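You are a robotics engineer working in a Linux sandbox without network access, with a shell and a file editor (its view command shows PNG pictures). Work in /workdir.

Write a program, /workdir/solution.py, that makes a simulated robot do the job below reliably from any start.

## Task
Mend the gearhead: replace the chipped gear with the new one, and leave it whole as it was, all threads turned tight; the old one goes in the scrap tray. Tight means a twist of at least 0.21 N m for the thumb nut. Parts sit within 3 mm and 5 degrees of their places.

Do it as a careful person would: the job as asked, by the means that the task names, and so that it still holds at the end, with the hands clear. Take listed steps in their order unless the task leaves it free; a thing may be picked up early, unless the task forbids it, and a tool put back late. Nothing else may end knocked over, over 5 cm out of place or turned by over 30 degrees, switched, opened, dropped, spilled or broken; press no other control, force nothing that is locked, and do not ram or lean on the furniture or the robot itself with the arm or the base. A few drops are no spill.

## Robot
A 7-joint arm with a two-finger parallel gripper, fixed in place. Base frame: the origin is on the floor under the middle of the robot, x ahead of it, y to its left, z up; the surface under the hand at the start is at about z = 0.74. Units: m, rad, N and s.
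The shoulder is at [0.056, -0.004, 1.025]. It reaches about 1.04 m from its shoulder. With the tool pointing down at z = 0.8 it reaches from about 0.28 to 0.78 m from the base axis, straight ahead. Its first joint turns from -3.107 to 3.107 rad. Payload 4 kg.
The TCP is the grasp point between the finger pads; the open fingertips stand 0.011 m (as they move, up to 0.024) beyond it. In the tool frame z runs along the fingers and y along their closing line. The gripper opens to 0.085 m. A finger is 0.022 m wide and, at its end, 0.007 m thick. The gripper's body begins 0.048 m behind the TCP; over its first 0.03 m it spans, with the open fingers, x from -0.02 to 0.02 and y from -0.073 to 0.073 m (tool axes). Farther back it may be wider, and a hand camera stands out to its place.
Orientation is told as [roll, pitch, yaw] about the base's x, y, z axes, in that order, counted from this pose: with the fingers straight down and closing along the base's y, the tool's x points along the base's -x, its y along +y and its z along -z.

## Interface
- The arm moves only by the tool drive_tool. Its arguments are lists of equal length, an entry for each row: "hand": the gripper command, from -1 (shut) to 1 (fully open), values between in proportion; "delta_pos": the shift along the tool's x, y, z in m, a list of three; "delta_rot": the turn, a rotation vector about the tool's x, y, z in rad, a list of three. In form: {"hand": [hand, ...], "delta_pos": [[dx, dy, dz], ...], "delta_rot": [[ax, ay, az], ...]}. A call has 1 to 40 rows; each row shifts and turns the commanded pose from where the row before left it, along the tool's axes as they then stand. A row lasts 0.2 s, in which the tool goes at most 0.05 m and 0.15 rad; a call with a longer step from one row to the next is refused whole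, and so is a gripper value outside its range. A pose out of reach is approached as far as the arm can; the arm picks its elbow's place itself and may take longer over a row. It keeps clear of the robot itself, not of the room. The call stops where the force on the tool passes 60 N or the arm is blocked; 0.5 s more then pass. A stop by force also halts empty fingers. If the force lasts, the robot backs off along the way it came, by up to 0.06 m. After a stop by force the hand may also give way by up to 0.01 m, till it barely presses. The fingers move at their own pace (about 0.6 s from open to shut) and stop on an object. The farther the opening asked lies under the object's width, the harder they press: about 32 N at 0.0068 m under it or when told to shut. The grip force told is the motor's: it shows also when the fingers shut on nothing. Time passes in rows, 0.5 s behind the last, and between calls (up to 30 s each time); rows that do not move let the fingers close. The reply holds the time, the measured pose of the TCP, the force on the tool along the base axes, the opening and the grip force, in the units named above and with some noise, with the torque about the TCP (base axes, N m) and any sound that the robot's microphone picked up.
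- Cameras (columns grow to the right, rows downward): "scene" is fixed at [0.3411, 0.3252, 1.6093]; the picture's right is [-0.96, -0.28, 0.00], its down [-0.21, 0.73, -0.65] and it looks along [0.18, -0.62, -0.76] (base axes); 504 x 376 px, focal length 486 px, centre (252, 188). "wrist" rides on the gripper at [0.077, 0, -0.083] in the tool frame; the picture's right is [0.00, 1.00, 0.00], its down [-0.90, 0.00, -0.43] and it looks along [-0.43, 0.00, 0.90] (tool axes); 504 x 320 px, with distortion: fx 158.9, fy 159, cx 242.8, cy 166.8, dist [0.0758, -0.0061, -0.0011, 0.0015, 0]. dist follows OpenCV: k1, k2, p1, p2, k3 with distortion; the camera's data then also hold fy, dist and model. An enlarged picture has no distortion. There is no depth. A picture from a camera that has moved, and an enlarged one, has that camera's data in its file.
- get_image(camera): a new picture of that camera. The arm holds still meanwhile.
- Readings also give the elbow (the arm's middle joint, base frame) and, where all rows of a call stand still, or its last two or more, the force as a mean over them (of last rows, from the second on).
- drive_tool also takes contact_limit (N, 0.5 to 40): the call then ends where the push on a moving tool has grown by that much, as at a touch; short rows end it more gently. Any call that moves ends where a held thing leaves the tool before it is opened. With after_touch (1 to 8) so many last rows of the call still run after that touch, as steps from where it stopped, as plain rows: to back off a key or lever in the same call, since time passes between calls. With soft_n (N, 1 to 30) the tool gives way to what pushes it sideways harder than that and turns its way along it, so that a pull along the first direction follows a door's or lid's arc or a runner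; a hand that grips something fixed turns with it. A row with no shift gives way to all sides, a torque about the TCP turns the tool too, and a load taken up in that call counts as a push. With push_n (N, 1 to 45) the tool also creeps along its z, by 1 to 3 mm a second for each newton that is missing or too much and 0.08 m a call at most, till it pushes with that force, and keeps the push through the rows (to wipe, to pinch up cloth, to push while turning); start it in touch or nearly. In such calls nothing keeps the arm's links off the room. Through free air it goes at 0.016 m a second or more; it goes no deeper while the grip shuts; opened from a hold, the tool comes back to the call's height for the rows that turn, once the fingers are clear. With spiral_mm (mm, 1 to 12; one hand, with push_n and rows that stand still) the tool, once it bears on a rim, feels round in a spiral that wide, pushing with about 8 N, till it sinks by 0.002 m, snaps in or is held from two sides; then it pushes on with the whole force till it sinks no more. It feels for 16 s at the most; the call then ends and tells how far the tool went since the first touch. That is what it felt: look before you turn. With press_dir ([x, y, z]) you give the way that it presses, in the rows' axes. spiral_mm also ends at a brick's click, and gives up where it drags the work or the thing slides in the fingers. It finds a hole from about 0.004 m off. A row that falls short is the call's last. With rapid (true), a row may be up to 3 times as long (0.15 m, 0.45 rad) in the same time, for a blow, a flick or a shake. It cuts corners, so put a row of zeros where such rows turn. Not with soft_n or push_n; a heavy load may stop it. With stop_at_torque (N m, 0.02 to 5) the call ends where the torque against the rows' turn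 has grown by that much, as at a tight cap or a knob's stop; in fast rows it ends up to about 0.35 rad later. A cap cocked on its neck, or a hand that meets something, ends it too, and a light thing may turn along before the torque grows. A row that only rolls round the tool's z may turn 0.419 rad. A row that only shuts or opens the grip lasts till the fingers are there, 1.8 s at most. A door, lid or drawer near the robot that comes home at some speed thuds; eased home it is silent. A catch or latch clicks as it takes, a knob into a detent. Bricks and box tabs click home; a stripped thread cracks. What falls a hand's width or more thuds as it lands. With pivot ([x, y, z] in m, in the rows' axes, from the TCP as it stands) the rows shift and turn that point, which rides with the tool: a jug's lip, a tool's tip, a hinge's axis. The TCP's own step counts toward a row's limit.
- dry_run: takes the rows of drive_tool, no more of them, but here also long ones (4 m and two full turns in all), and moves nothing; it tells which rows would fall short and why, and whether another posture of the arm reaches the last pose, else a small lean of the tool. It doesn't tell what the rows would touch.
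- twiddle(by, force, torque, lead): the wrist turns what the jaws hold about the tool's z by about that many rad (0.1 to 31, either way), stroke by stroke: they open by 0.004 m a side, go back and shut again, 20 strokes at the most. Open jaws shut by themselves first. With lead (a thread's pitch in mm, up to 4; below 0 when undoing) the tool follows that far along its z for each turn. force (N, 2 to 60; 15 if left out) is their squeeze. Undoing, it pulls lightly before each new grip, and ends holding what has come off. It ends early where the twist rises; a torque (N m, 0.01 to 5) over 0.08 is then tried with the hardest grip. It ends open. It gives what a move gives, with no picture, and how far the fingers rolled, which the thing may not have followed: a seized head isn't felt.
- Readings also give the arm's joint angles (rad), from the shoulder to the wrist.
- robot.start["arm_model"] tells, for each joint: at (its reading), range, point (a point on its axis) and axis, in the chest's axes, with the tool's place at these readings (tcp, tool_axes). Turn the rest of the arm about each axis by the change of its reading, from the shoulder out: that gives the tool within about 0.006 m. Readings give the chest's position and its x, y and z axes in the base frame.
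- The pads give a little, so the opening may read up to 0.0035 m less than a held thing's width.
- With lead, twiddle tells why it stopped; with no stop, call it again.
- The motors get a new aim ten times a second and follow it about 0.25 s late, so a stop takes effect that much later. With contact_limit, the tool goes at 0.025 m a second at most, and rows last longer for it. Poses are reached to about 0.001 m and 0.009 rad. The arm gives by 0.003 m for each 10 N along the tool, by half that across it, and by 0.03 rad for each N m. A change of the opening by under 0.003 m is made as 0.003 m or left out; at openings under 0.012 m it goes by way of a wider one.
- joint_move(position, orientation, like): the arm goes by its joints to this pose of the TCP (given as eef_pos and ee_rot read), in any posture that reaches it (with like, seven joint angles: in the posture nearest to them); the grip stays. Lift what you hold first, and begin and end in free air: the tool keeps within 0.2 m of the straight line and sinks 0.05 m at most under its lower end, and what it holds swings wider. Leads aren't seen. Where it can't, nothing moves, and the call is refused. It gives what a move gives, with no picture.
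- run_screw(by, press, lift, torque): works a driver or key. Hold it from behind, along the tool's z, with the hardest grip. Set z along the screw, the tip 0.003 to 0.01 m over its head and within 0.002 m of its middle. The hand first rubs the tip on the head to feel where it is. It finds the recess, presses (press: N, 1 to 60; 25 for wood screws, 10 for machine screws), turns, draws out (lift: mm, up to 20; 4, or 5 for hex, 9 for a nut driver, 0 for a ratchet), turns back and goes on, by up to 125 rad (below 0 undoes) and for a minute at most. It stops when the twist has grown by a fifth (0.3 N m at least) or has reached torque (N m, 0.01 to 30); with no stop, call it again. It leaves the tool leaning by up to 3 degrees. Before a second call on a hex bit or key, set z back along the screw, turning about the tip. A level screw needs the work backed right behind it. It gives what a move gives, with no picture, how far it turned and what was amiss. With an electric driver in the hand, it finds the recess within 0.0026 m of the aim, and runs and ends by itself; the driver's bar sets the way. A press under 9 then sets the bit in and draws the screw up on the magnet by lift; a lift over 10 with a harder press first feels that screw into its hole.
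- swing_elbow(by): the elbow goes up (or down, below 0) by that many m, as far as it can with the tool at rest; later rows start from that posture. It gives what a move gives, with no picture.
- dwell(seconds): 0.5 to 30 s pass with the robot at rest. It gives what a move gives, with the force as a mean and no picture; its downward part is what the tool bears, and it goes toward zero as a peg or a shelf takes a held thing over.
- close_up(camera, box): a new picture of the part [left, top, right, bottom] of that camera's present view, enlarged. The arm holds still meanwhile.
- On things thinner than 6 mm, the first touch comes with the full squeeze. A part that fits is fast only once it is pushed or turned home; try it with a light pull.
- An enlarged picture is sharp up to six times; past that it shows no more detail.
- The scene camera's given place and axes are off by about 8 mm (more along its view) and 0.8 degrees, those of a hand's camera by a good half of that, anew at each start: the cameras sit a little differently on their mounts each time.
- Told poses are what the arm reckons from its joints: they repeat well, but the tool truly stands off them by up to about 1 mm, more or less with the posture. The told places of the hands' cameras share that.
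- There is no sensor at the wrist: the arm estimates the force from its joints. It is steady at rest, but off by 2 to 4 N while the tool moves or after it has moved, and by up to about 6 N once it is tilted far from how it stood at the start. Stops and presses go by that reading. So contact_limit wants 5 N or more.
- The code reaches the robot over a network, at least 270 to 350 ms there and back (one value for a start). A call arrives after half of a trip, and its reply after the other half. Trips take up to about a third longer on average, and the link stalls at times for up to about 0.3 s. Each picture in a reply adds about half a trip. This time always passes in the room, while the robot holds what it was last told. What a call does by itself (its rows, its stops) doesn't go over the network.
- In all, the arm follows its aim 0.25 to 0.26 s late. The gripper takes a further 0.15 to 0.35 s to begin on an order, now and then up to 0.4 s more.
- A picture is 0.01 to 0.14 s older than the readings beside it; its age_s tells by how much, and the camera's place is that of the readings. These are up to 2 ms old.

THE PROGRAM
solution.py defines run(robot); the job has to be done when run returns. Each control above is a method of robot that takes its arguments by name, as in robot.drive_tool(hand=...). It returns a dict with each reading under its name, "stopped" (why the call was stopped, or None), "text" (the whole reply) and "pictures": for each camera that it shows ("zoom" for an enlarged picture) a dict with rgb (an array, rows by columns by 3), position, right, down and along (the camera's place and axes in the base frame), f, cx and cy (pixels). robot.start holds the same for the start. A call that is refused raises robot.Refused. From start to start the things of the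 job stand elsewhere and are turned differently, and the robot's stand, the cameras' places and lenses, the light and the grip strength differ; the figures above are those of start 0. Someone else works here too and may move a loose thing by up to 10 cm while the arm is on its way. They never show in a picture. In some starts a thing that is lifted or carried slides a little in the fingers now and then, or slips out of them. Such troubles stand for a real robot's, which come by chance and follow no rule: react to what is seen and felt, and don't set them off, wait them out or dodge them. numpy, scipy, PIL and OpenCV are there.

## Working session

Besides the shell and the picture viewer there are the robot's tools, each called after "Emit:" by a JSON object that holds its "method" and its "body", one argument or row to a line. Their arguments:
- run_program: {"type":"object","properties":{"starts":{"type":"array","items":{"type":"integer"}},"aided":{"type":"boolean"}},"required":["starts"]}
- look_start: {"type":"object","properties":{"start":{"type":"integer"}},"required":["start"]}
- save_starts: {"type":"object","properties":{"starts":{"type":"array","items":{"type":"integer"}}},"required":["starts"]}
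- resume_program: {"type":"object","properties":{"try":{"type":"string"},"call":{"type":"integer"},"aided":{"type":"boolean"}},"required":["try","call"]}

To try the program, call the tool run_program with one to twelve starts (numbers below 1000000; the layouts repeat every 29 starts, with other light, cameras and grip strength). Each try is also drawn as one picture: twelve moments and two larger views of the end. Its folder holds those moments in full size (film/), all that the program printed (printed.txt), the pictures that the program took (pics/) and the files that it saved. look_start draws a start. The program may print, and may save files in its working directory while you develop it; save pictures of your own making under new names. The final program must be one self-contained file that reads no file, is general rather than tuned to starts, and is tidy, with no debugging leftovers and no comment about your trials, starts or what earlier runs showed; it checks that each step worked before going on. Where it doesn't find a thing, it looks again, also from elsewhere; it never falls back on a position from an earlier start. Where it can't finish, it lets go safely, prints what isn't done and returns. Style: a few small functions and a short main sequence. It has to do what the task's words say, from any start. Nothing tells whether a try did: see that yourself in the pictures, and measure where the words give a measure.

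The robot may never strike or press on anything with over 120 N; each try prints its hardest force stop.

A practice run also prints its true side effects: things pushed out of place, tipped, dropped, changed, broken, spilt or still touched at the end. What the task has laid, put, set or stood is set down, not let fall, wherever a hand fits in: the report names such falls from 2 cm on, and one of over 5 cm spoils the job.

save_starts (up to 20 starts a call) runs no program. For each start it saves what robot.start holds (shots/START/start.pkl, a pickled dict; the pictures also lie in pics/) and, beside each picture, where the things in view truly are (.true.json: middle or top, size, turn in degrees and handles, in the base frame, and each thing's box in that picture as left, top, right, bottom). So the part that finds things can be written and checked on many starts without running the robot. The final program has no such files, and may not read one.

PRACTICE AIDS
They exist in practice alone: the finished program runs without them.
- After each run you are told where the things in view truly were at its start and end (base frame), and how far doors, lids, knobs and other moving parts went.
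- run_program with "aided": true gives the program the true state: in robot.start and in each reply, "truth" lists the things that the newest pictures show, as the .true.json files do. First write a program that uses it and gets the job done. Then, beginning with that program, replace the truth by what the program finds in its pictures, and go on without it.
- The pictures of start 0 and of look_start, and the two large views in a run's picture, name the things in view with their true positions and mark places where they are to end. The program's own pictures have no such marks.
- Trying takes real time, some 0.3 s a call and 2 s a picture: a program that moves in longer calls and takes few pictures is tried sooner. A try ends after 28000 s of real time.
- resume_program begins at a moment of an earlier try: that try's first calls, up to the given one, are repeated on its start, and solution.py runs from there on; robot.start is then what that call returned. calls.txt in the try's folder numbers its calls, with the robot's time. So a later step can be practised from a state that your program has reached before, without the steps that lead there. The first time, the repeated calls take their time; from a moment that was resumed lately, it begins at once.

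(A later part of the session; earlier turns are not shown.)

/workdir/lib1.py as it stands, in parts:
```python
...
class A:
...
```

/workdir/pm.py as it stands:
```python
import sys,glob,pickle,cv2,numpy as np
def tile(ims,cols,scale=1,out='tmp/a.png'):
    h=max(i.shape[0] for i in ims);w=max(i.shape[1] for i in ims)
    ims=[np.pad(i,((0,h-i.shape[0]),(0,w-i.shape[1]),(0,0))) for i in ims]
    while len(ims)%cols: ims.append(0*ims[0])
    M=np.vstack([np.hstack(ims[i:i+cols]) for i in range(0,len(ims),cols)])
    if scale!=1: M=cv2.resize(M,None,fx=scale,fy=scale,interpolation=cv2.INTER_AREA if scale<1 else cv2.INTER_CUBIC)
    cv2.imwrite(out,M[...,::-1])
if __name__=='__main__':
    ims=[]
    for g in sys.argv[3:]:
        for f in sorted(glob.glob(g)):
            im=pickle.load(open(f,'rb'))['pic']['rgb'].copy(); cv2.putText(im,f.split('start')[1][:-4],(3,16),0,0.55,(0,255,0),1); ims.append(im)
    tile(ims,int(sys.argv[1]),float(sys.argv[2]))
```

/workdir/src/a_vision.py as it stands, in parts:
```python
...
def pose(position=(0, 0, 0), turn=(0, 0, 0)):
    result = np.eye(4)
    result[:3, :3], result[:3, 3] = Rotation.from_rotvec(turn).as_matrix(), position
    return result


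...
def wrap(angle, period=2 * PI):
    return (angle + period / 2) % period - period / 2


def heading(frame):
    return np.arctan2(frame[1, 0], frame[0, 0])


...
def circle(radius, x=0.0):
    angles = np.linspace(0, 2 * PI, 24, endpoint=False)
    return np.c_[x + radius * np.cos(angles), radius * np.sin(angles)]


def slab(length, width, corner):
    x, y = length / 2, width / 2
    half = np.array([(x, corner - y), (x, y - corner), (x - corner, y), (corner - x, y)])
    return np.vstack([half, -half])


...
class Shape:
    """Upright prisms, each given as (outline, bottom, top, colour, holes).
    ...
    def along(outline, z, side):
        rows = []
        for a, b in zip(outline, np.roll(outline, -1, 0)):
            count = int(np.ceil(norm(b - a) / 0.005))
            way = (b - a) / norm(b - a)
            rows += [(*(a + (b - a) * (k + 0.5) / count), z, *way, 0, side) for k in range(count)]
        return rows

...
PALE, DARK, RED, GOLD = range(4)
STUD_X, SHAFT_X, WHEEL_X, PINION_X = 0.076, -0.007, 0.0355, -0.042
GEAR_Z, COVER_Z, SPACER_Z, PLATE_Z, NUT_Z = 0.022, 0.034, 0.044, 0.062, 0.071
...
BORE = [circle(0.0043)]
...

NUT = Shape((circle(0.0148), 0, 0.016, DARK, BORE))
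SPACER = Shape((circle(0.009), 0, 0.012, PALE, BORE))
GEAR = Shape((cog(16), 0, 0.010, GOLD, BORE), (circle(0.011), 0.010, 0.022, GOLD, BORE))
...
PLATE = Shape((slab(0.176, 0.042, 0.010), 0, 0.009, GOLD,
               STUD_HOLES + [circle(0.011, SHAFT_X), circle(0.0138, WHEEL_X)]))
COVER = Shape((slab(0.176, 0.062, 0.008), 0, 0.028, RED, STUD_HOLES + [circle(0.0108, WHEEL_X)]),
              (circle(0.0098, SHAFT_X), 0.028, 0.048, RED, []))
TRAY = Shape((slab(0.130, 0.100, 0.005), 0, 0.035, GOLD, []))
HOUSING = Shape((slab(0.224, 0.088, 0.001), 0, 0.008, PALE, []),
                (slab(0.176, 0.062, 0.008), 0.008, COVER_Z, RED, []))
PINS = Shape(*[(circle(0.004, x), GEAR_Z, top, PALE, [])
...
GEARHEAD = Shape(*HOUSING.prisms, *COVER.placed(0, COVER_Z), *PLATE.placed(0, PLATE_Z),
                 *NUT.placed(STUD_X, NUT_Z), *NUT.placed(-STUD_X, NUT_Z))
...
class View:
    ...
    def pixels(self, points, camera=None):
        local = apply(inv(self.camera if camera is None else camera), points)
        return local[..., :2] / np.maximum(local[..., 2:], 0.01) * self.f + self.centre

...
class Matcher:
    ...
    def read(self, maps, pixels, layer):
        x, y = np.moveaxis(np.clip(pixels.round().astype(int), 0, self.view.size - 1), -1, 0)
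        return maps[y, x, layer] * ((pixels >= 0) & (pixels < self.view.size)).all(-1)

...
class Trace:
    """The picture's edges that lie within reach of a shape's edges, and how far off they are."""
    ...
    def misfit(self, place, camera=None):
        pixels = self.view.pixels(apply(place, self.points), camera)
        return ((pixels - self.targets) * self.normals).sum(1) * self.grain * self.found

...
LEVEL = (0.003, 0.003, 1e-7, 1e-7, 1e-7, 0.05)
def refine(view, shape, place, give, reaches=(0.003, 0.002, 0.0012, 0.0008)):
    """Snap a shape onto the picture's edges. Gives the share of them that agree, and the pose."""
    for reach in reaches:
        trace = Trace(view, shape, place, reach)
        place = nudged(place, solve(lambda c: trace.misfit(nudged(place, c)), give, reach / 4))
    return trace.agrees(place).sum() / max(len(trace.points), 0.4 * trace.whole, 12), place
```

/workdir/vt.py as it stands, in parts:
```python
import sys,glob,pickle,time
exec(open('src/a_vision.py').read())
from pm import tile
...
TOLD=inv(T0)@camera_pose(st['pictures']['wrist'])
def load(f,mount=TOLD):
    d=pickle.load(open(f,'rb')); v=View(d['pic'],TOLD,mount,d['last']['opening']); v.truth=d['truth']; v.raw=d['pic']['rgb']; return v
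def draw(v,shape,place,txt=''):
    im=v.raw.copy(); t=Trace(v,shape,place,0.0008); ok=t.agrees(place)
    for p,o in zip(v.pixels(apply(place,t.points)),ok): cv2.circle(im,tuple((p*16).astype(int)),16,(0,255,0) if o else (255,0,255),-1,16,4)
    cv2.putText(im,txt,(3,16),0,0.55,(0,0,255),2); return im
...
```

```bash
cd /workdir; ls runs/007_start7/*.pkl | xargs -n1 basename | tr '\n' ' '; python3 pm.py 3 1.0 "runs/007_start7/*_cal.pkl" "runs/007_start7/*_empty.pkl"; python3 -c "
import pickle,glob
d=pickle.load(open(sorted(glob.glob('runs/007_start7/*_empty.pkl'))[0],'rb'))
for t in d['truth']: print(t)
d=pickle.load(open(sorted(glob.glob('runs/007_start7/*_survey.pkl'))[0],'rb'))
for t in d['truth']: print(t)
"
```

```text
001_survey.pkl 002_survey2.pkl 003_cal.pkl 004_cal.pkl 005_cal.pkl 006_cal.pkl 007_cal.pkl 008_cal.pkl 009_nutA_on_wide.pkl 010_nutA_on.pkl 011_nutA_held.pkl 012_nutA_low.pkl 013_nutA_parked_wide.pkl 014_nutA_parked.pkl 015_nutB_on_wide.pkl 016_nutB_on.pkl 017_nutB_held.pkl 018_nutB_low.pkl 019_nutB_parked_wide.pkl 020_nutB_parked.pkl 021_plate0_before_wide.pkl 022_plate0_before.pkl 023_plate0_held.pkl 024_plate_low.pkl 025_plate_parked_wide.pkl 026_plate_parked.pkl 027_cover0_before_wide.pkl 028_cover0_before.pkl 029_cover0_held.pkl 030_cover_low.pkl 031_cover_parked_wide.pkl 032_cover_parked.pkl 033_spacer0_before_wide.pkl 034_spacer0_before.pkl 035_spacer0_held.pkl 036_spacer_low.pkl 037_spacer_parked_wide.pkl 038_spacer_parked.pkl 039_old0_before_wide.pkl 040_old0_before.pkl 041_old0_held.pkl 042_tray.pkl 043_tray_done.pkl 044_empty.pkl 045_empty.pkl 046_empty.pkl 047_new_before_wide.pkl 048_new_before.pkl 049_new_held.pkl 050_new_over_wide.pkl 051_new_over.pkl 052_new_in.pkl 053_new_done_wide.pkl 054_new_done.pkl 055_spacer1_before_wide.pkl 056_spacer1_before.pkl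 057_spacer1_held.pkl 058_spacer_over_wide.pkl 059_spacer_over.pkl 060_spacer_in.pkl 061_spacer_done_wide.pkl 062_spacer_done.pkl 063_cover1_before_wide.pkl 064_cover1_before.pkl 065_cover1_held.pkl 066_cover_over_wide.pkl 067_cover_over.pkl 068_cover_in.pkl 069_cover_done_wide.pkl 070_cover_done.pkl 071_plate1_before_wide.pkl 072_plate1_before.pkl 073_plate1_held.pkl 074_plate_over_wide.pkl 075_plate_over.pkl 076_plate_in.pkl 077_plate_done_wide.pkl 078_plate_done.pkl 079_nutB1_before_wide.pkl 080_nutB1_before.pkl 081_nutB1_held.pkl 082_nutB_over.pkl 083_nutB_s0.pkl 084_nutB_s1.pkl 085_nutB_s2.pkl 086_nutB_s3.pkl 087_nutB_s4.pkl 088_nutB_s5.pkl 089_nutB_t0.pkl 090_nutB_done_wide.pkl 091_nutB_done.pkl 092_nutA1_before_wide.pkl 093_nutA1_before.pkl 094_nutA1_held.pkl 095_nutA_over.pkl 096_nutA_s0.pkl 097_nutA_s1.pkl 098_nutA_s2.pkl 099_nutA_s3.pkl 100_nutA_s4.pkl 101_nutA_s5.pkl 102_nutA_t0.pkl 103_nutA_done_wide.pkl 104_nutA_done.pkl 105_end.pkl {'name': 'drive pinion', 'centre': [0.348, -0.472, 0.767], 'size': [0.034, 0.034, 0.01], 'yaw': -120.0, 'tilt': 0, 'foot_top_z': [0.762, 0.772]}
{'name': 'dressing wheel', 'centre': [0.293, -0.527, 0.778], 'size': [0.05, 0.049, 0.032], 'yaw': -125.0, 'tilt': 0, 'foot_top_z': [0.762, 0.794]}
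{'name': 'new gear', 'centre': [0.192, -0.396, 0.751], 'size': [0.044, 0.044, 0.022], 'yaw': 143.0, 'tilt': 0, 'foot_top_z': [0.74, 0.762]}
{'name': 'spacer bush', 'centre': [0.304, -0.382, 0.746], 'size': [0.018, 0.017, 0.012], 'yaw': -135.0, 'tilt': 0, 'foot_top_z': [0.74, 0.752]}
{'name': 'gear cover', 'centre': [0.524, -0.269, 0.764], 'size': [0.176, 0.062, 0.049], 'yaw': -135.0, 'tilt': 0, 'foot_top_z': [0.74, 0.789]}
{'name': 'guide plate', 'centre': [0.446, -0.191, 0.744], 'size': [0.176, 0.042, 0.009], 'yaw': -135.0, 'tilt': 0, 'foot_top_z': [0.74, 0.749]}
{'name': 'thumb nut', 'centre': [0.354, -0.326, 0.748], 'size': [0.031, 0.029, 0.016], 'yaw': 9.0, 'tilt': 0, 'foot_top_z': [0.74, 0.756]}
{'name': 'thumb nut', 'centre': [0.432, -0.389, 0.748], 'size': [0.031, 0.029, 0.016], 'yaw': 12.0, 'tilt': 0, 'foot_top_z': [0.74, 0.756]}
{'name': 'chipped gear', 'centre': [0.131, -0.667, 0.755], 'size': [0.044, 0.039, 0.022], 'yaw': -135.0, 'tilt': 0, 'foot_top_z': [0.744, 0.766]}
{'name': 'scrap tray', 'top': [0.131, -0.666, 0.744], 'size': [0.114, 0.084], 'yaw': 21.0}
{'name': 'leaflet', 'centre': [0.475, -0.679, 0.873], 'size': [0.42, 0.193, 0.265], 'yaw': -146.0, 'tilt': 0, 'foot_top_z': [0.74, 1.005]}
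{'name': 'scrap tray', 'centre': [0.131, -0.666, 0.757], 'size': [0.13, 0.1, 0.035], 'yaw': 21.0, 'tilt': 0, 'foot_top_z': [0.74, 0.775]}
{'name': 'dressing wheel', 'centre': [0.293, -0.527, 0.778], 'size': [0.05, 0.049, 0.032], 'yaw': -125.0, 'tilt': 0, 'foot_top_z': [0.762, 0.794]}
{'name': 'new gear', 'centre': [0.192, -0.396, 0.751], 'size': [0.044, 0.044, 0.022], 'yaw': 143.0, 'tilt': 0, 'foot_top_z': [0.74, 0.762]}
{'name': 'gear cover', 'centre': [0.318, -0.502, 0.798], 'size': [0.176, 0.062, 0.049], 'yaw': -135.0, 'tilt': 0, 'foot_top_z': [0.774, 0.823]}
{'name': 'guide plate', 'centre': [0.318, -0.502, 0.806], 'size': [0.176, 0.042, 0.009], 'yaw': -135.0, 'tilt': 0, 'foot_top_z': [0.802, 0.811]}
{'name': 'thumb nut', 'centre': [0.372, -0.448, 0.819], 'size': [0.031, 0.029, 0.016], 'yaw': -135.0, 'tilt': 0, 'foot_top_z': [0.811, 0.827]}
{'name': 'thumb nut', 'centre': [0.264, -0.556, 0.819], 'size': [0.031, 0.029, 0.016], 'yaw': -135.0, 'tilt': 0, 'foot_top_z': [0.811, 0.827]}
{'name': 'scrap tray', 'top': [0.131, -0.666, 0.744], 'size': [0.114, 0.084], 'yaw': 21.0}
{'name': 'scrap tray', 'centre': [0.131, -0.666, 0.757], 'size': [0.13, 0.1, 0.035], 'yaw': 21.0, 'tilt': 0, 'foot_top_z': [0.74, 0.775]}
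```

View /workdir/tmp/a.png

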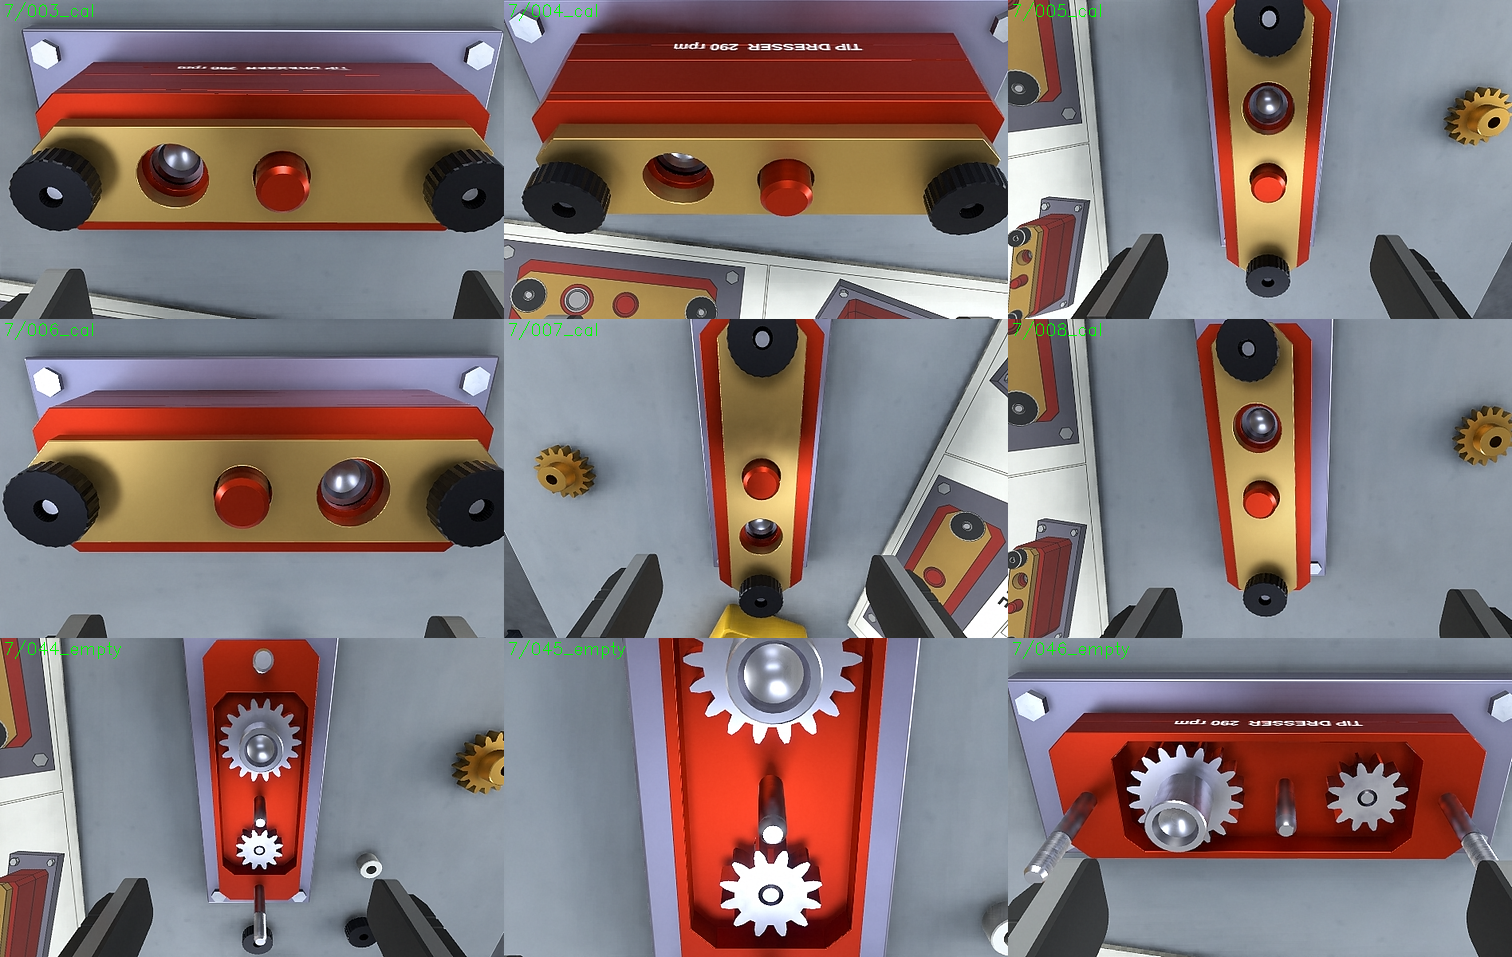

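```bash
cd /workdir; cat geo0.py; echo ----; cat geo1.py; ls tmp; cat > big.py <<'EOF'
import sys,glob,pickle,cv2,numpy as np
from pm import tile
ims=[pickle.load(open(f,'rb'))['pic']['rgb'] for g in sys.argv[3:] for f in sorted(glob.glob(g))]
tile(ims,int(sys.argv[1]),float(sys.argv[2]))
EOF
python3 big.py 2 1.6 "runs/007_start7/01[0-4]_nutA_[ohl]*[ndw].pkl" "runs/007_start7/014*" "runs/007_start7/082*" "runs/007_start7/083*"
```

```text
import numpy as np,cv2,pickle,glob
from scipy.spatial.transform import Rotation as Rot
def pose(v):
    T=np.eye(4); T[:3,3]=v[:3]; T[:3,:3]=Rot.from_rotvec(v[3:]).as_matrix(); return T
def ap(T,P): return P@T[:3,:3].T+T[:3,3]
class V:
    def __init__(s,f):
        d=pickle.load(open(f,'rb')); s.d=d; p=s.pic=d['pic']; s.im=p['rgb'].astype('f4')
        s.told=np.eye(4); s.told[:3,:3]=Rot.from_matrix(np.stack([p['right'],p['down'],p['along']],1)).as_matrix(); s.told[:3,3]=p['position']
    def px(s,C): return C[...,:2]/C[...,2:]*s.pic['f']+[s.pic['cx']-0.5,s.pic['cy']-0.5]
def circ(x,y,z,r,n=40):
    a=np.arange(n)*2*np.pi/n; return np.c_[x+r*np.cos(a),y+r*np.sin(a),0*a+z],np.c_[-np.sin(a),np.cos(a),0*a]
def line(A,B,n=20):
    A=np.array(A);B=np.array(B);t=(np.arange(n)[:,None]+.5)/n; return A+(B-A)*t,np.tile((B-A)/np.linalg.norm(B-A),(n,1))
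def cat(L): return np.vstack([l[0] for l in L]),np.vstack([l[1] for l in L])
def edges(v,M,P,T,reach):
    C=ap(M,P); u=v.px(C); t=v.px(ap(M,P+1e-4*T))-u; t/=np.linalg.norm(t,axis=1)[:,None]; n=np.c_[t[:,1],-t[:,0]]
    r=np.maximum(reach*v.pic['f']/C[:,2],2); k=np.linspace(-1,1,41)
    def S(o):
        q=(u[:,None]+n[:,None]*(r[:,None]*k+o)[...,None]).astype('f4'); return cv2.remap(cv2.GaussianBlur(v.im,(0,0),0.8),q[...,0],q[...,1],cv2.INTER_CUBIC)
    g=np.linalg.norm(S(0.7)-S(-0.7),axis=2)
    pk=(g[:,1:-1]>=g[:,2:])&(g[:,1:-1]>=g[:,:-2]); sc=pk*np.sqrt(g[:,1:-1])*np.exp(-k[1:-1]**2); j=sc.argmax(1)+1; i=np.arange(len(j))
    ok=(g[i,j]>6)&pk[i,j-1]&(u>3).all(1)&(u<[500,316]).all(1)
    return u+n*(r*k[j])[:,None],n,ok
def solve(views,tf,model,x,reaches,prior=None):
    from scipy.optimize import least_squares
    for reach in reaches:
        E=[edges(v,tf(x,i),*model(x,i),reach) for i,v in enumerate(views)]
        def res(x):
            out=[]
            for i,(v,(e,n,ok)) in enumerate(zip(views,E)):
                C=ap(tf(x,i),model(x,i)[0]); out.append((((v.px(C)-e)*n).sum(1)*C[:,2]/v.pic['f'])[ok]*1000)
            return np.concatenate(out+([prior(x)] if prior else []))
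        x=least_squares(res,x,loss='cauchy',f_scale=reach*150,x_scale=0.001).x
    return x,res(x)
def rect(v,M,x0,x1,y0,y1,z,res):
    X,Y=np.meshgrid(np.arange(x0,x1,res),np.arange(y1,y0,-res)); u=v.px(ap(M,np.stack([X,Y,0*X+z],-1))).astype('f4')
    return cv2.remap(v.pic['rgb'],u[...,0],u[...,1],cv2.INTER_CUBIC)
def calib(s):
    views=[V(f) for f in sorted(glob.glob(f'runs/007_start{s}/*_cal.pkl'))]
    c=[t for t in views[0].d['truth'] if t['name']=='gear cover'][0]
    G=pose([*c['centre'][:2],0.74,0,0,np.radians(c['yaw'])])
    def tf(x,i): return np.linalg.inv(views[i].told@pose(x[:6]))@G@pose(x[6:12])
    def model(x,i): return cat([circ(sx*0.076,0,0.087,0.015+x[12]) for sx in(-1,1)]+[line([-.055,sy*(.021+x[13]),.071],[.055,sy*(.021+x[13]),.071]) for sy in(-1,1)])
    x,r=solve(views,tf,model,np.zeros(14),[0.008,0.008,0.006,0.004,0.003,0.002,0.001,0.001],lambda x:x[:14]*np.array([20]*3+[20]*3+[1000,1000,1e5]+[1e5,1e5,1000]+[300,300]))
    return views,G,x,r
if __name__=='__main__':
    np.set_printoptions(precision=2,suppress=True,linewidth=200)
    for s in (0,7,8):
        views,G,x,r=calib(s); print(s,x*1000,np.median(abs(r)),len(r)); pickle.dump((G,x),open(f'tmp/cal{s}.pkl','wb'))
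----
from geo0 import *
from pm import tile
s=8; G,x=pickle.load(open(f'tmp/cal{s}.pkl','rb'))
def show(f,z,box,res,T=None,dz=0):
    v=V(glob.glob(f'runs/007_start{s}/*{f}.pkl')[0])
    if T is None: W=G@pose(x[6:12])
    else:
        t=[t for t in v.d['truth'] if t['name']==T][0]; W=pose([*t['centre'][:2],t['foot_top_z'][0],0,0,np.radians(t['yaw'])])
    im=rect(v,np.linalg.inv(v.told@pose(x[:6]))@W,*box,z,res).copy()
    for X in np.arange(np.ceil(box[0]*100)/100,box[1],0.01):
        for Y in np.arange(np.ceil(box[2]*100)/100,box[3],0.01):
            cv2.drawMarker(im,(int(round((X-box[0])/res)),int(round((box[3]-Y)/res))),(0,0,255) if abs(X)>1e-6 and abs(Y)>1e-6 else (0,255,0),cv2.MARKER_CROSS,5)
    return im
B=(-0.12,0.12,-0.05,0.05); r=0.0003
tile([show('006_cal',0.071,B,r),show('006_cal',0.062,B,r),show('003_cal',0.008,B,r),show('046_empty',0.034,B,r),show('cover_parked',0.028,B,r,'gear cover'),show('plate_parked',0.009,B,r,'guide plate')],2,1,'tmp/a.png')
B=(-0.025,0.025,-0.025,0.025); r=0.000125
tile([show('new_before',0.010,B,r,'new gear'),show('new_before',0.022,B,r,'new gear'),show('spacer_parked',0.012,B,r,'spacer bush'),show('nutA_parked',0.016,B,r,'thumb nut')],4,1,'tmp/b.png')
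a=cv2.imread('tmp/a.png');b=cv2.imread('tmp/b.png'); w=min(a.shape[1],b.shape[1]); cv2.imwrite('tmp/a.png',np.vstack([a[:,:w],b[:,:w]]))
a.png
b.png
cal0.pkl
cal12.pkl
cal7.pkl
cal8.pkl
m0.pkl
m12.pkl
m7.pkl
m8.pkl
```

View /workdir/tmp/a.png

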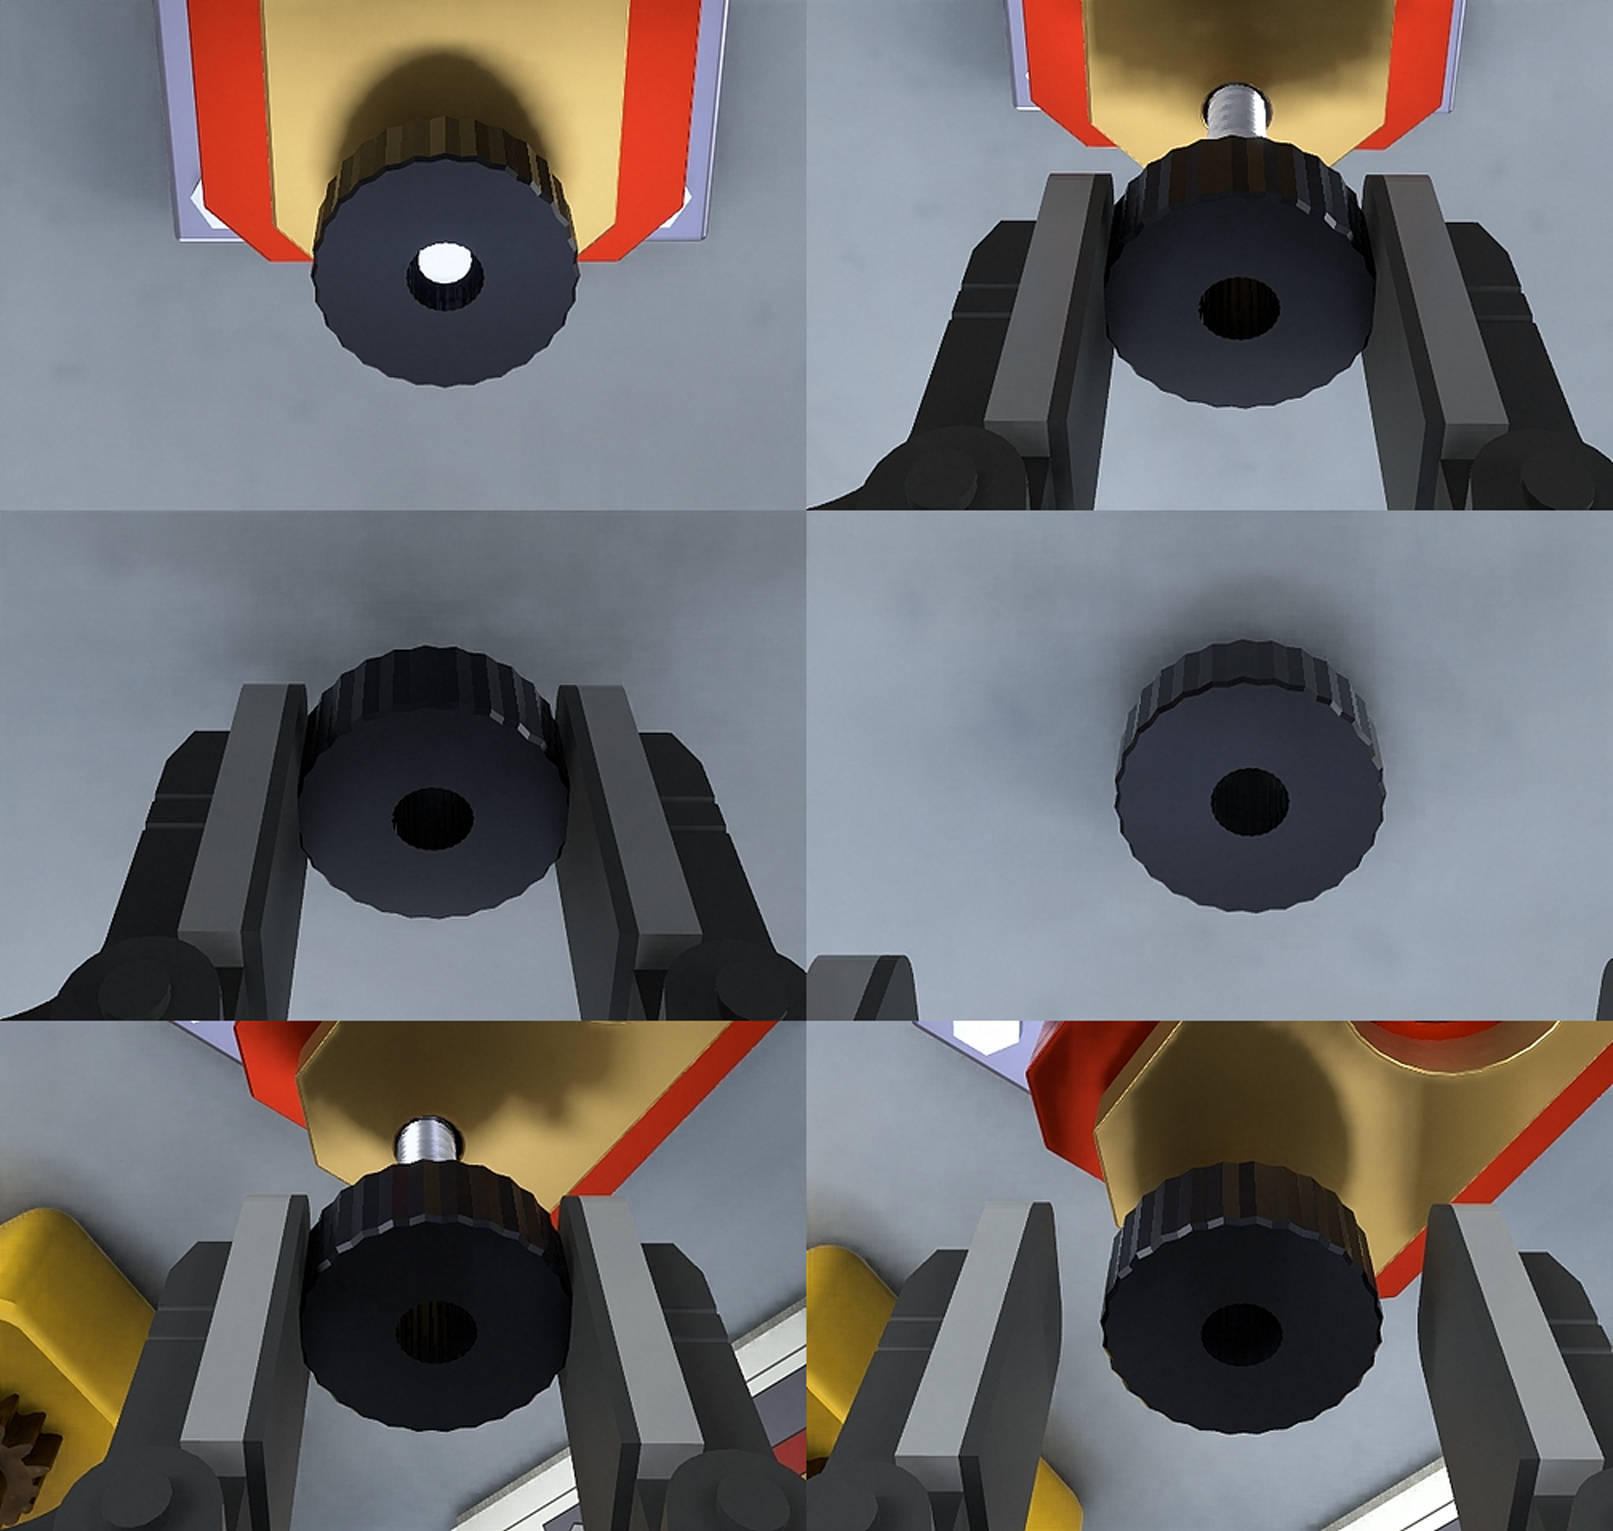

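```bash
cd /workdir; cat > rings.py <<'EOF'
exec(open('vt.py').read().split("if __name__")[0])
from scipy.optimize import least_squares
def cal(s):
    G,x=pickle.load(open(f'tmp/cal{s}.pkl','rb')); return TOLD@pose(x[:3],x[3:6]),G@pose(x[6:9],x[9:12])
def groups(shape):
    g=[]
    for k,(outline,bottom,top,colour,holes) in enumerate(shape.prisms):
        for z,side in((bottom,-1),(top,1)):
            for j,o in enumerate([outline]+holes):
                for r in Shape.along(o,z,0):
                    cls='r' if len(o)>8 else 'x' if abs(r[4])>.99 else 'y' if abs(r[3])>.99 else 'd'
                    g.append((k,round(z*1000,1),j,cls))
    return g
def measure(shape,items,reach=0.003):
    g=groups(shape); E=shape.edges; key={tuple(e[:3].round(6)):i for i,e in enumerate(E)}
    data={}
    for v,p in items:
        t=Trace(v,shape,p,reach)
        idx=np.array([key[tuple(q.round(6))] for q in t.points]); 
        n=np.c_[E[idx,4],-E[idx,3],0*idx]
        m0=t.misfit(p); P=t.points.copy(); t.points=P+1e-4*n; a=(t.misfit(p)-m0)/1e-4; t.points=P+[0,0,1e-4]; b=(t.misfit(p)-m0)/1e-4
        for i,f,m,aa,bb in zip(idx,t.found,m0,a,b):
            if f: data.setdefault(g[i][:3],[]).append((g[i][3],m,aa,bb))
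    for k,rows in sorted(data.items()):
        cl=sorted(set(r[0] for r in rows)); A=np.array([[r[2]*(r[0]==c) for c in cl]+[r[3]] for r in rows]); m=np.array([r[1] for r in rows])*1000
        best=None
        for z0 in(-2,0,2):
          for d0 in(-1,0,1):
            r=least_squares(lambda x:np.r_[A@x+m,x*0.02],np.r_[[d0]*len(cl),z0],loss='cauchy',f_scale=0.2)
            if best is None or r.cost<best.cost: best=r
        print(k,len(rows),dict(zip(cl+['z'],best.x.round(2).tolist())),'in %.2f'%(abs(A@best.x+m)<0.35).mean())
if __name__=='__main__':
    it=[]
    for s in(0,7,8):
        m,G=cal(s); it+=[(load(f,m),G) for f in sorted(glob.glob(f'runs/007_start{s}/*_cal.pkl'))]
    measure(GEARHEAD,it)
EOF
python3 rings.py
```

```text
(0, 0, 0) 270 {'y': 0.73, 'z': 5.61} in 0.54
(0, 8.0, 0) 1073 {'d': 1.38, 'x': 0.03, 'y': 1.12, 'z': 2.15} in 0.35
(1, 8.0, 0) 369 {'d': -0.4, 'y': -0.39, 'z': 3.1} in 0.56
(2, 34.0, 0) 722 {'d': -0.48, 'y': -0.29, 'z': -0.86} in 0.45
(2, 62.0, 0) 1388 {'d': -0.18, 'x': -0.05, 'y': -0.21, 'z': -0.09} in 0.69
(3, 82.0, 0) 432 {'r': 0.17, 'z': -1.04} in 0.48
(4, 62.0, 0) 412 {'d': 0.01, 'y': -0.49, 'z': -0.58} in 0.61
(4, 71.0, 0) 1254 {'d': -0.01, 'x': 0.19, 'y': 0.1, 'z': 0.01} in 0.78
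(4, 71.0, 3) 268 {'r': 0.04, 'z': -0.03} in 0.58
(4, 71.0, 4) 432 {'r': 0.22, 'z': -0.53} in 0.54
(5, 71.0, 0) 158 {'r': -0.88, 'z': -1.61} in 0.29
(5, 87.0, 0) 377 {'r': 0.02, 'z': -0.32} in 0.73
(5, 87.0, 1) 418 {'r': -0.06, 'z': 0.2} in 0.52
(6, 71.0, 0) 168 {'r': -1.79, 'z': -4.01} in 0.23
(6, 87.0, 0) 383 {'r': -0.07, 'z': 0.03} in 0.63
(6, 87.0, 1) 417 {'r': -0.07, 'z': 0.13} in 0.68
```

```bash
cd /workdir; python3 - <<'EOF'
import re
s=open('src/a_vision.py').read()
s=s.replace("NUT = Shape((circle(0.0148), 0, 0.016, DARK, BORE))","NUT = Shape((circle(0.0148), 0.005, 0.016, DARK, BORE))")
s=s.replace("(circle(0.0098, SHAFT_X), 0.028, 0.048, RED, [])","(circle(0.010, SHAFT_X), 0.028, 0.047, RED, [])")
s=s.replace("""slab(0.224, 0.088, 0.001), 0, 0.008, PALE""","""slab(0.226, 0.090, 0.001), 0, 0.010, PALE""").replace("slab(0.176, 0.062, 0.008), 0.008, COVER_Z","slab(0.176, 0.062, 0.008), 0.010, COVER_Z")
open('src/a_vision.py','w').write(s)
EOF
cat > parts.py <<'EOF'
exec(open('rings.py').read().split("if __name__=='__main__':\n    it")[0])
SH={'nut':(NUT,'thumb nut'),'plate':(PLATE,'guide plate'),'cover':(COVER,'gear cover'),'spacer':(SPACER,'spacer bush'),'old':(GEAR,'chipped gear'),'new':(GEAR,'new gear')}
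def tpose(v,name):
    L=[t for t in v.truth if t['name']==name and 'centre' in t]
    if not L: return None
    t=min(L,key=lambda t:norm(v.pixels(np.array([t['centre']]))[0]-[252,160]))
    return pose([*t['centre'][:2],t['foot_top_z'][0]],[0,0,np.radians(t['yaw'])])
def items(key,tags,starts=(0,7,8)):
    out=[]
    for s in starts:
        m,G=cal(s)
        for tag in tags:
            for f in sorted(glob.glob(f'runs/007_start{s}/*_{key}*_{tag}.pkl')):
                v=load(f,m); p=tpose(v,SH[key][1])
                if p is None: continue
                v.name=f.split('start')[1][:-4]; out.append((v,p))
    return out
if __name__=='__main__':
    key=sys.argv[1]; shape=SH[key][0]; ims=[]; it=[]
    for v,p in items(key,sys.argv[2].split(',')):
        q,r=refine(v,shape,p,LEVEL); ims.append(draw(v,shape,r,'%s %.2f'%(v.name,q))); it.append((v,r))
        print(v.name,'%.2f'%q,(r-p)[:3,3]*1000,np.degrees(wrap(heading(r)-heading(p))).round(1))
    measure(shape,it,0.002); tile(ims[::max(1,len(ims)//9)][:9],3,1)
EOF
python3 rings.py; python3 parts.py nut parked,before,on,held,over
```

```text
(0, 0, 0) 270 {'y': -0.18, 'z': 6.09} in 0.57
(0, 10.0, 0) 1092 {'d': 0.28, 'x': -0.48, 'y': 0.36, 'z': -0.29} in 0.47
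(1, 10.0, 0) 373 {'d': -0.41, 'y': -0.36, 'z': 1.3} in 0.57
(2, 34.0, 0) 722 {'d': -0.48, 'y': -0.29, 'z': -0.86} in 0.45
(2, 62.0, 0) 1390 {'d': -0.18, 'x': -0.05, 'y': -0.21, 'z': -0.09} in 0.69
(3, 81.0, 0) 430 {'r': 0.02, 'z': -0.09} in 0.53
(4, 62.0, 0) 412 {'d': 0.01, 'y': -0.49, 'z': -0.58} in 0.61
(4, 71.0, 0) 1257 {'d': -0.01, 'x': 0.19, 'y': 0.1, 'z': 0.01} in 0.78
(4, 71.0, 3) 261 {'r': 0.02, 'z': -0.06} in 0.58
(4, 71.0, 4) 432 {'r': 0.22, 'z': -0.53} in 0.54
(5, 76.0, 0) 165 {'r': -0.22, 'z': 0.24} in 0.68
(5, 87.0, 0) 377 {'r': 0.02, 'z': -0.32} in 0.73
(5, 87.0, 1) 418 {'r': -0.06, 'z': 0.2} in 0.52
(6, 76.0, 0) 175 {'r': -0.13, 'z': 0.58} in 0.70
(6, 87.0, 0) 383 {'r': -0.07, 'z': 0.03} in 0.63
(6, 87.0, 1) 417 {'r': -0.07, 'z': 0.13} in 0.68
0/014_nutA_parked 1.00 [-0.35 -0.96 -0.  ] -0.0
0/020_nutB_parked 1.00 [-0.12 -0.61 -0.  ] -0.0
0/080_nutB1_before 1.00 [-0.08 -0.86 -0.  ] -0.0
0/093_nutA1_before 1.00 [-0.28 -0.65 -0.  ] -0.0
0/010_nutA_on 1.00 [ 0.   -0.99  0.  ] -0.0
0/016_nutB_on 1.00 [-0.09 -1.18 -0.  ] 0.0
0/011_nutA_held 0.98 [-0.07 -0.62 -0.  ] 0.0
0/017_nutB_held 0.91 [-0.13 -0.02 -0.  ] -0.0
0/081_nutB1_held 0.54 [0.3  0.04 0.  ] -0.0
0/094_nutA1_held 0.96 [ 0.25 -0.69 -0.  ] 0.0
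0/082_nutB_over 0.00 [0. 0. 0.] -0.0
0/095_nutA_over 0.98 [-0.16 -1.87 -0.  ] -0.0
7/014_nutA_parked 0.98 [1.   1.34 0.  ] 0.0
7/020_nutB_parked 1.00 [1.04 0.45 0.  ] -0.0
7/080_nutB1_before 1.00 [0.91 0.56 0.  ] -0.0
7/093_nutA1_before 0.97 [0.89 1.27 0.  ] 0.0
7/010_nutA_on 0.97 [0.33 0.31 0.  ] -0.0
7/016_nutB_on 0.98 [1.37 1.03 0.  ] -0.0
7/011_nutA_held 0.96 [1.34 1.09 0.  ] -0.0
7/017_nutB_held 0.95 [1.49 2.05 0.  ] 0.0
7/081_nutB1_held 0.98 [1.37 0.68 0.  ] -0.0
7/094_nutA1_held 0.98 [ 0.57  1.36 -0.  ] 0.0
7/082_nutB_over 0.98 [ 0.27 -1.24  0.  ] 0.0
7/095_nutA_over 1.00 [ 0.17 -0.67 -0.  ] 0.0
8/014_nutA_parked 1.00 [ 1.23  1.02 -0.  ] 0.0
8/020_nutB_parked 1.00 [ 1.22  1.1  -0.  ] -0.0
8/080_nutB1_before 1.00 [ 1.18  0.83 -0.  ] 0.0
8/093_nutA1_before 1.00 [ 0.86  0.51 -0.  ] 0.0
8/010_nutA_on 1.00 [0.7  1.46 0.  ] 0.0
8/016_nutB_on 1.00 [ 1.41  1.03 -0.  ] -0.0
8/011_nutA_held 0.95 [ 1.06  0.5  -0.  ] 0.0
8/017_nutB_held 1.00 [ 2.24  1.54 -0.  ] -0.0
8/081_nutB1_held 0.96 [ 2.02  1.09 -0.  ] -0.0
8/094_nutA1_held 0.93 [ 1.64  0.53 -0.  ] 0.0
8/082_nutB_over 0.96 [ 0.24  0.77 -0.  ] 0.0
8/095_nutA_over 0.98 [ 0.57  0.09 -0.  ] -0.0
(0, 5.0, 0) 377 {'r': 0.15, 'z': 0.22} in 0.90
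(0, 16.0, 0) 768 {'r': -0.14, 'z': 0.08} in 0.83
(0, 16.0, 1) 814 {'r': 0.0, 'z': 0.03} in 0.99
```

View /workdir/tmp/a.png

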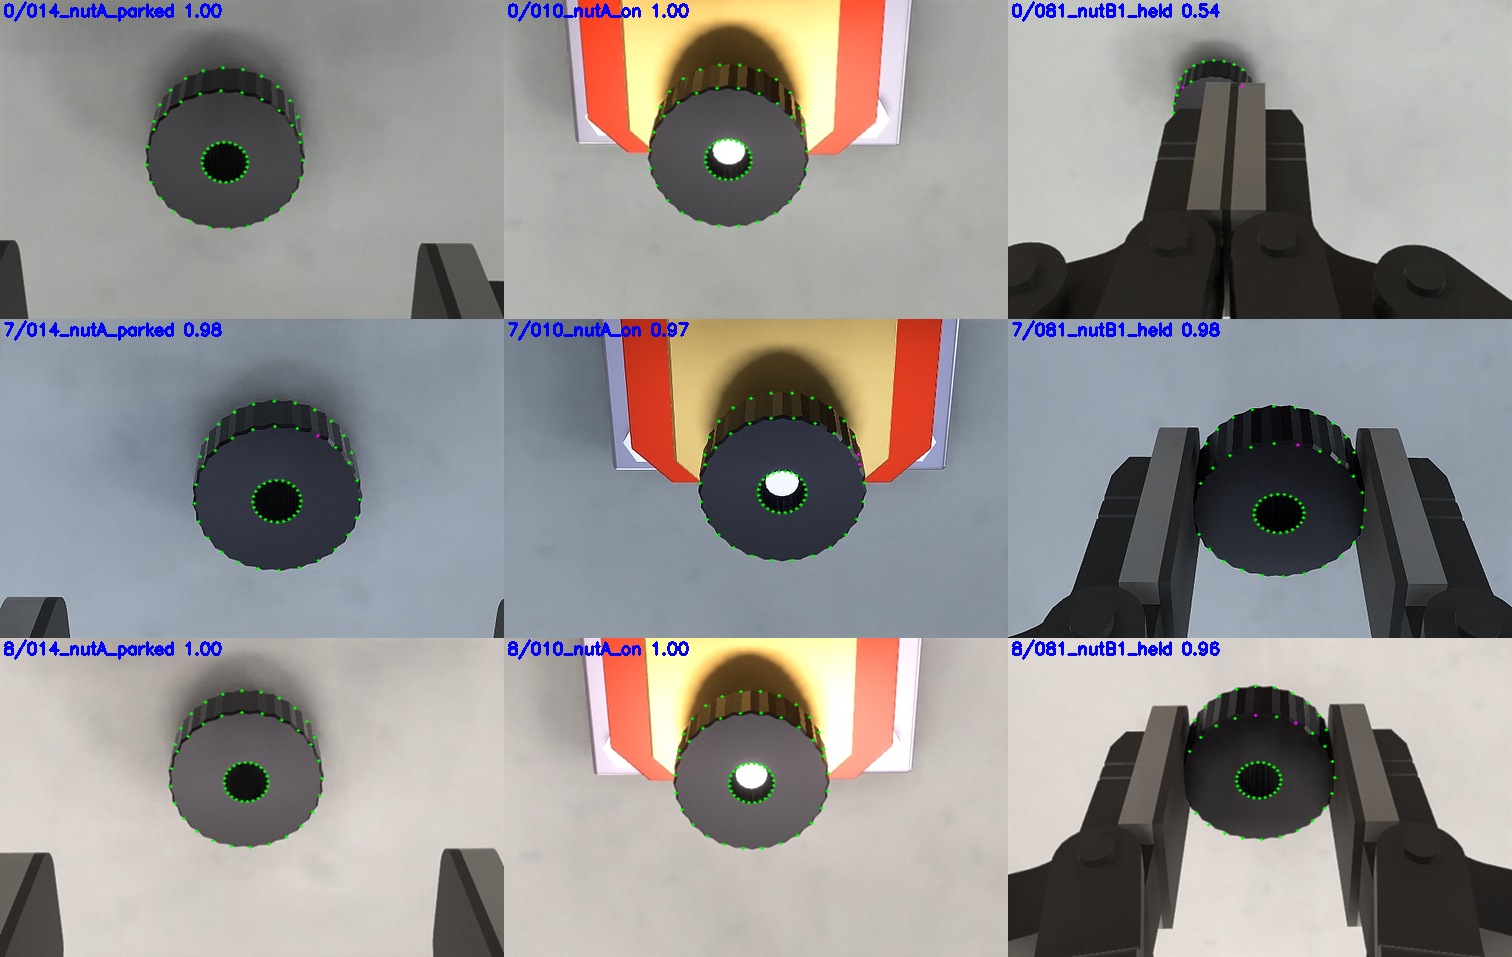

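```bash
cd /workdir; python3 parts.py new before,held,over,in,done; cp tmp/a.png tmp/b.png; python3 parts.py spacer before,parked,held,over,in,done; cp tmp/a.png tmp/c.png
```

```text
0/048_new_before 0.99 [ 0.24 -0.58  0.  ] 0.3
0/049_new_held 0.95 [ 0.43 -1.14 -0.  ] -0.2
0/051_new_over 0.91 [ 0.27 -0.44  0.  ] 0.1
0/052_new_in 0.82 [ 0.16 -0.59  0.  ] -0.3
0/054_new_done 0.95 [ 0.27 -0.25  0.  ] -0.3
7/048_new_before 0.98 [0.55 1.4  0.  ] -0.5
7/049_new_held 0.97 [1.19 1.35 0.  ] -0.4
7/051_new_over 0.96 [0.94 1.38 0.  ] 0.2
7/052_new_in 0.78 [1.37 1.7  0.  ] 0.5
7/054_new_done 0.97 [1.12 1.26 0.  ] 0.4
8/048_new_before 1.00 [0.39 0.56 0.  ] 0.1
8/049_new_held 0.92 [1.61 1.25 0.  ] 0.3
8/051_new_over 0.91 [1.94 1.41 0.  ] 0.3
8/052_new_in 0.76 [1.27 1.34 0.  ] -0.6
8/054_new_done 0.94 [1.16 1.41 0.  ] -0.4
(0, 10.0, 0) 917 {'r': 0.2, 'z': -0.0} in 0.97
(1, 10.0, 0) 148 {'r': 0.1, 'z': 0.3} in 0.93
(1, 22.0, 0) 329 {'r': -0.2, 'z': 0.16} in 0.80
(1, 22.0, 1) 333 {'r': -0.09, 'z': 0.06} in 0.93
0/034_spacer0_before 1.00 [-0.16 -0.44  0.  ] 0.0
0/056_spacer1_before 0.98 [-0.21 -0.45  0.  ] 0.0
0/038_spacer_parked 1.00 [-0.2  -0.34  0.  ] 0.0
0/035_spacer0_held 0.94 [-0.38 -1.26 -0.  ] -0.0
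0/057_spacer1_held 0.96 [ 0.1  -0.73 -0.  ] -0.0
0/059_spacer_over 0.96 [ 0.01 -0.25 -0.  ] -0.0
0/060_spacer_in 0.87 [ 0.22 -0.75 -0.  ] 0.0
0/062_spacer_done 0.98 [-0.29 -0.72  0.  ] 0.0
7/034_spacer0_before 0.95 [1.4  1.43 0.  ] -0.0
7/056_spacer1_before 1.00 [1.25 1.02 0.  ] -0.0
7/038_spacer_parked 1.00 [1.32 0.67 0.  ] -0.0
7/035_spacer0_held 0.98 [1.56 1.4  0.  ] -0.0
7/057_spacer1_held 0.98 [1.24 1.92 0.  ] -0.0
7/059_spacer_over 0.96 [ 0.81  1.12 -0.  ] -0.0
7/060_spacer_in 0.70 [1.04 1.   0.  ] -0.0
7/062_spacer_done 1.00 [0.91 1.36 0.  ] 0.0
8/034_spacer0_before 0.97 [1.22 1.14 0.  ] -0.0
8/056_spacer1_before 1.00 [1.23 0.59 0.  ] -0.0
8/038_spacer_parked 0.98 [1.22 0.81 0.  ] -0.0
8/035_spacer0_held 0.96 [ 1.71  1.46 -0.  ] 0.0
8/057_spacer1_held 0.96 [ 1.32  1.16 -0.  ] -0.0
8/059_spacer_over 0.94 [ 1.28  1.08 -0.  ] -0.0
8/060_spacer_in 0.84 [1.   1.11 0.  ] -0.0
8/062_spacer_done 0.88 [1.01 1.38 0.  ] 0.0
(0, 0, 0) 266 {'r': 0.09, 'z': 0.37} in 0.91
(0, 12.0, 0) 514 {'r': 0.14, 'z': -0.36} in 0.82
(0, 12.0, 1) 575 {'r': 0.06, 'z': 0.1} in 0.94
```

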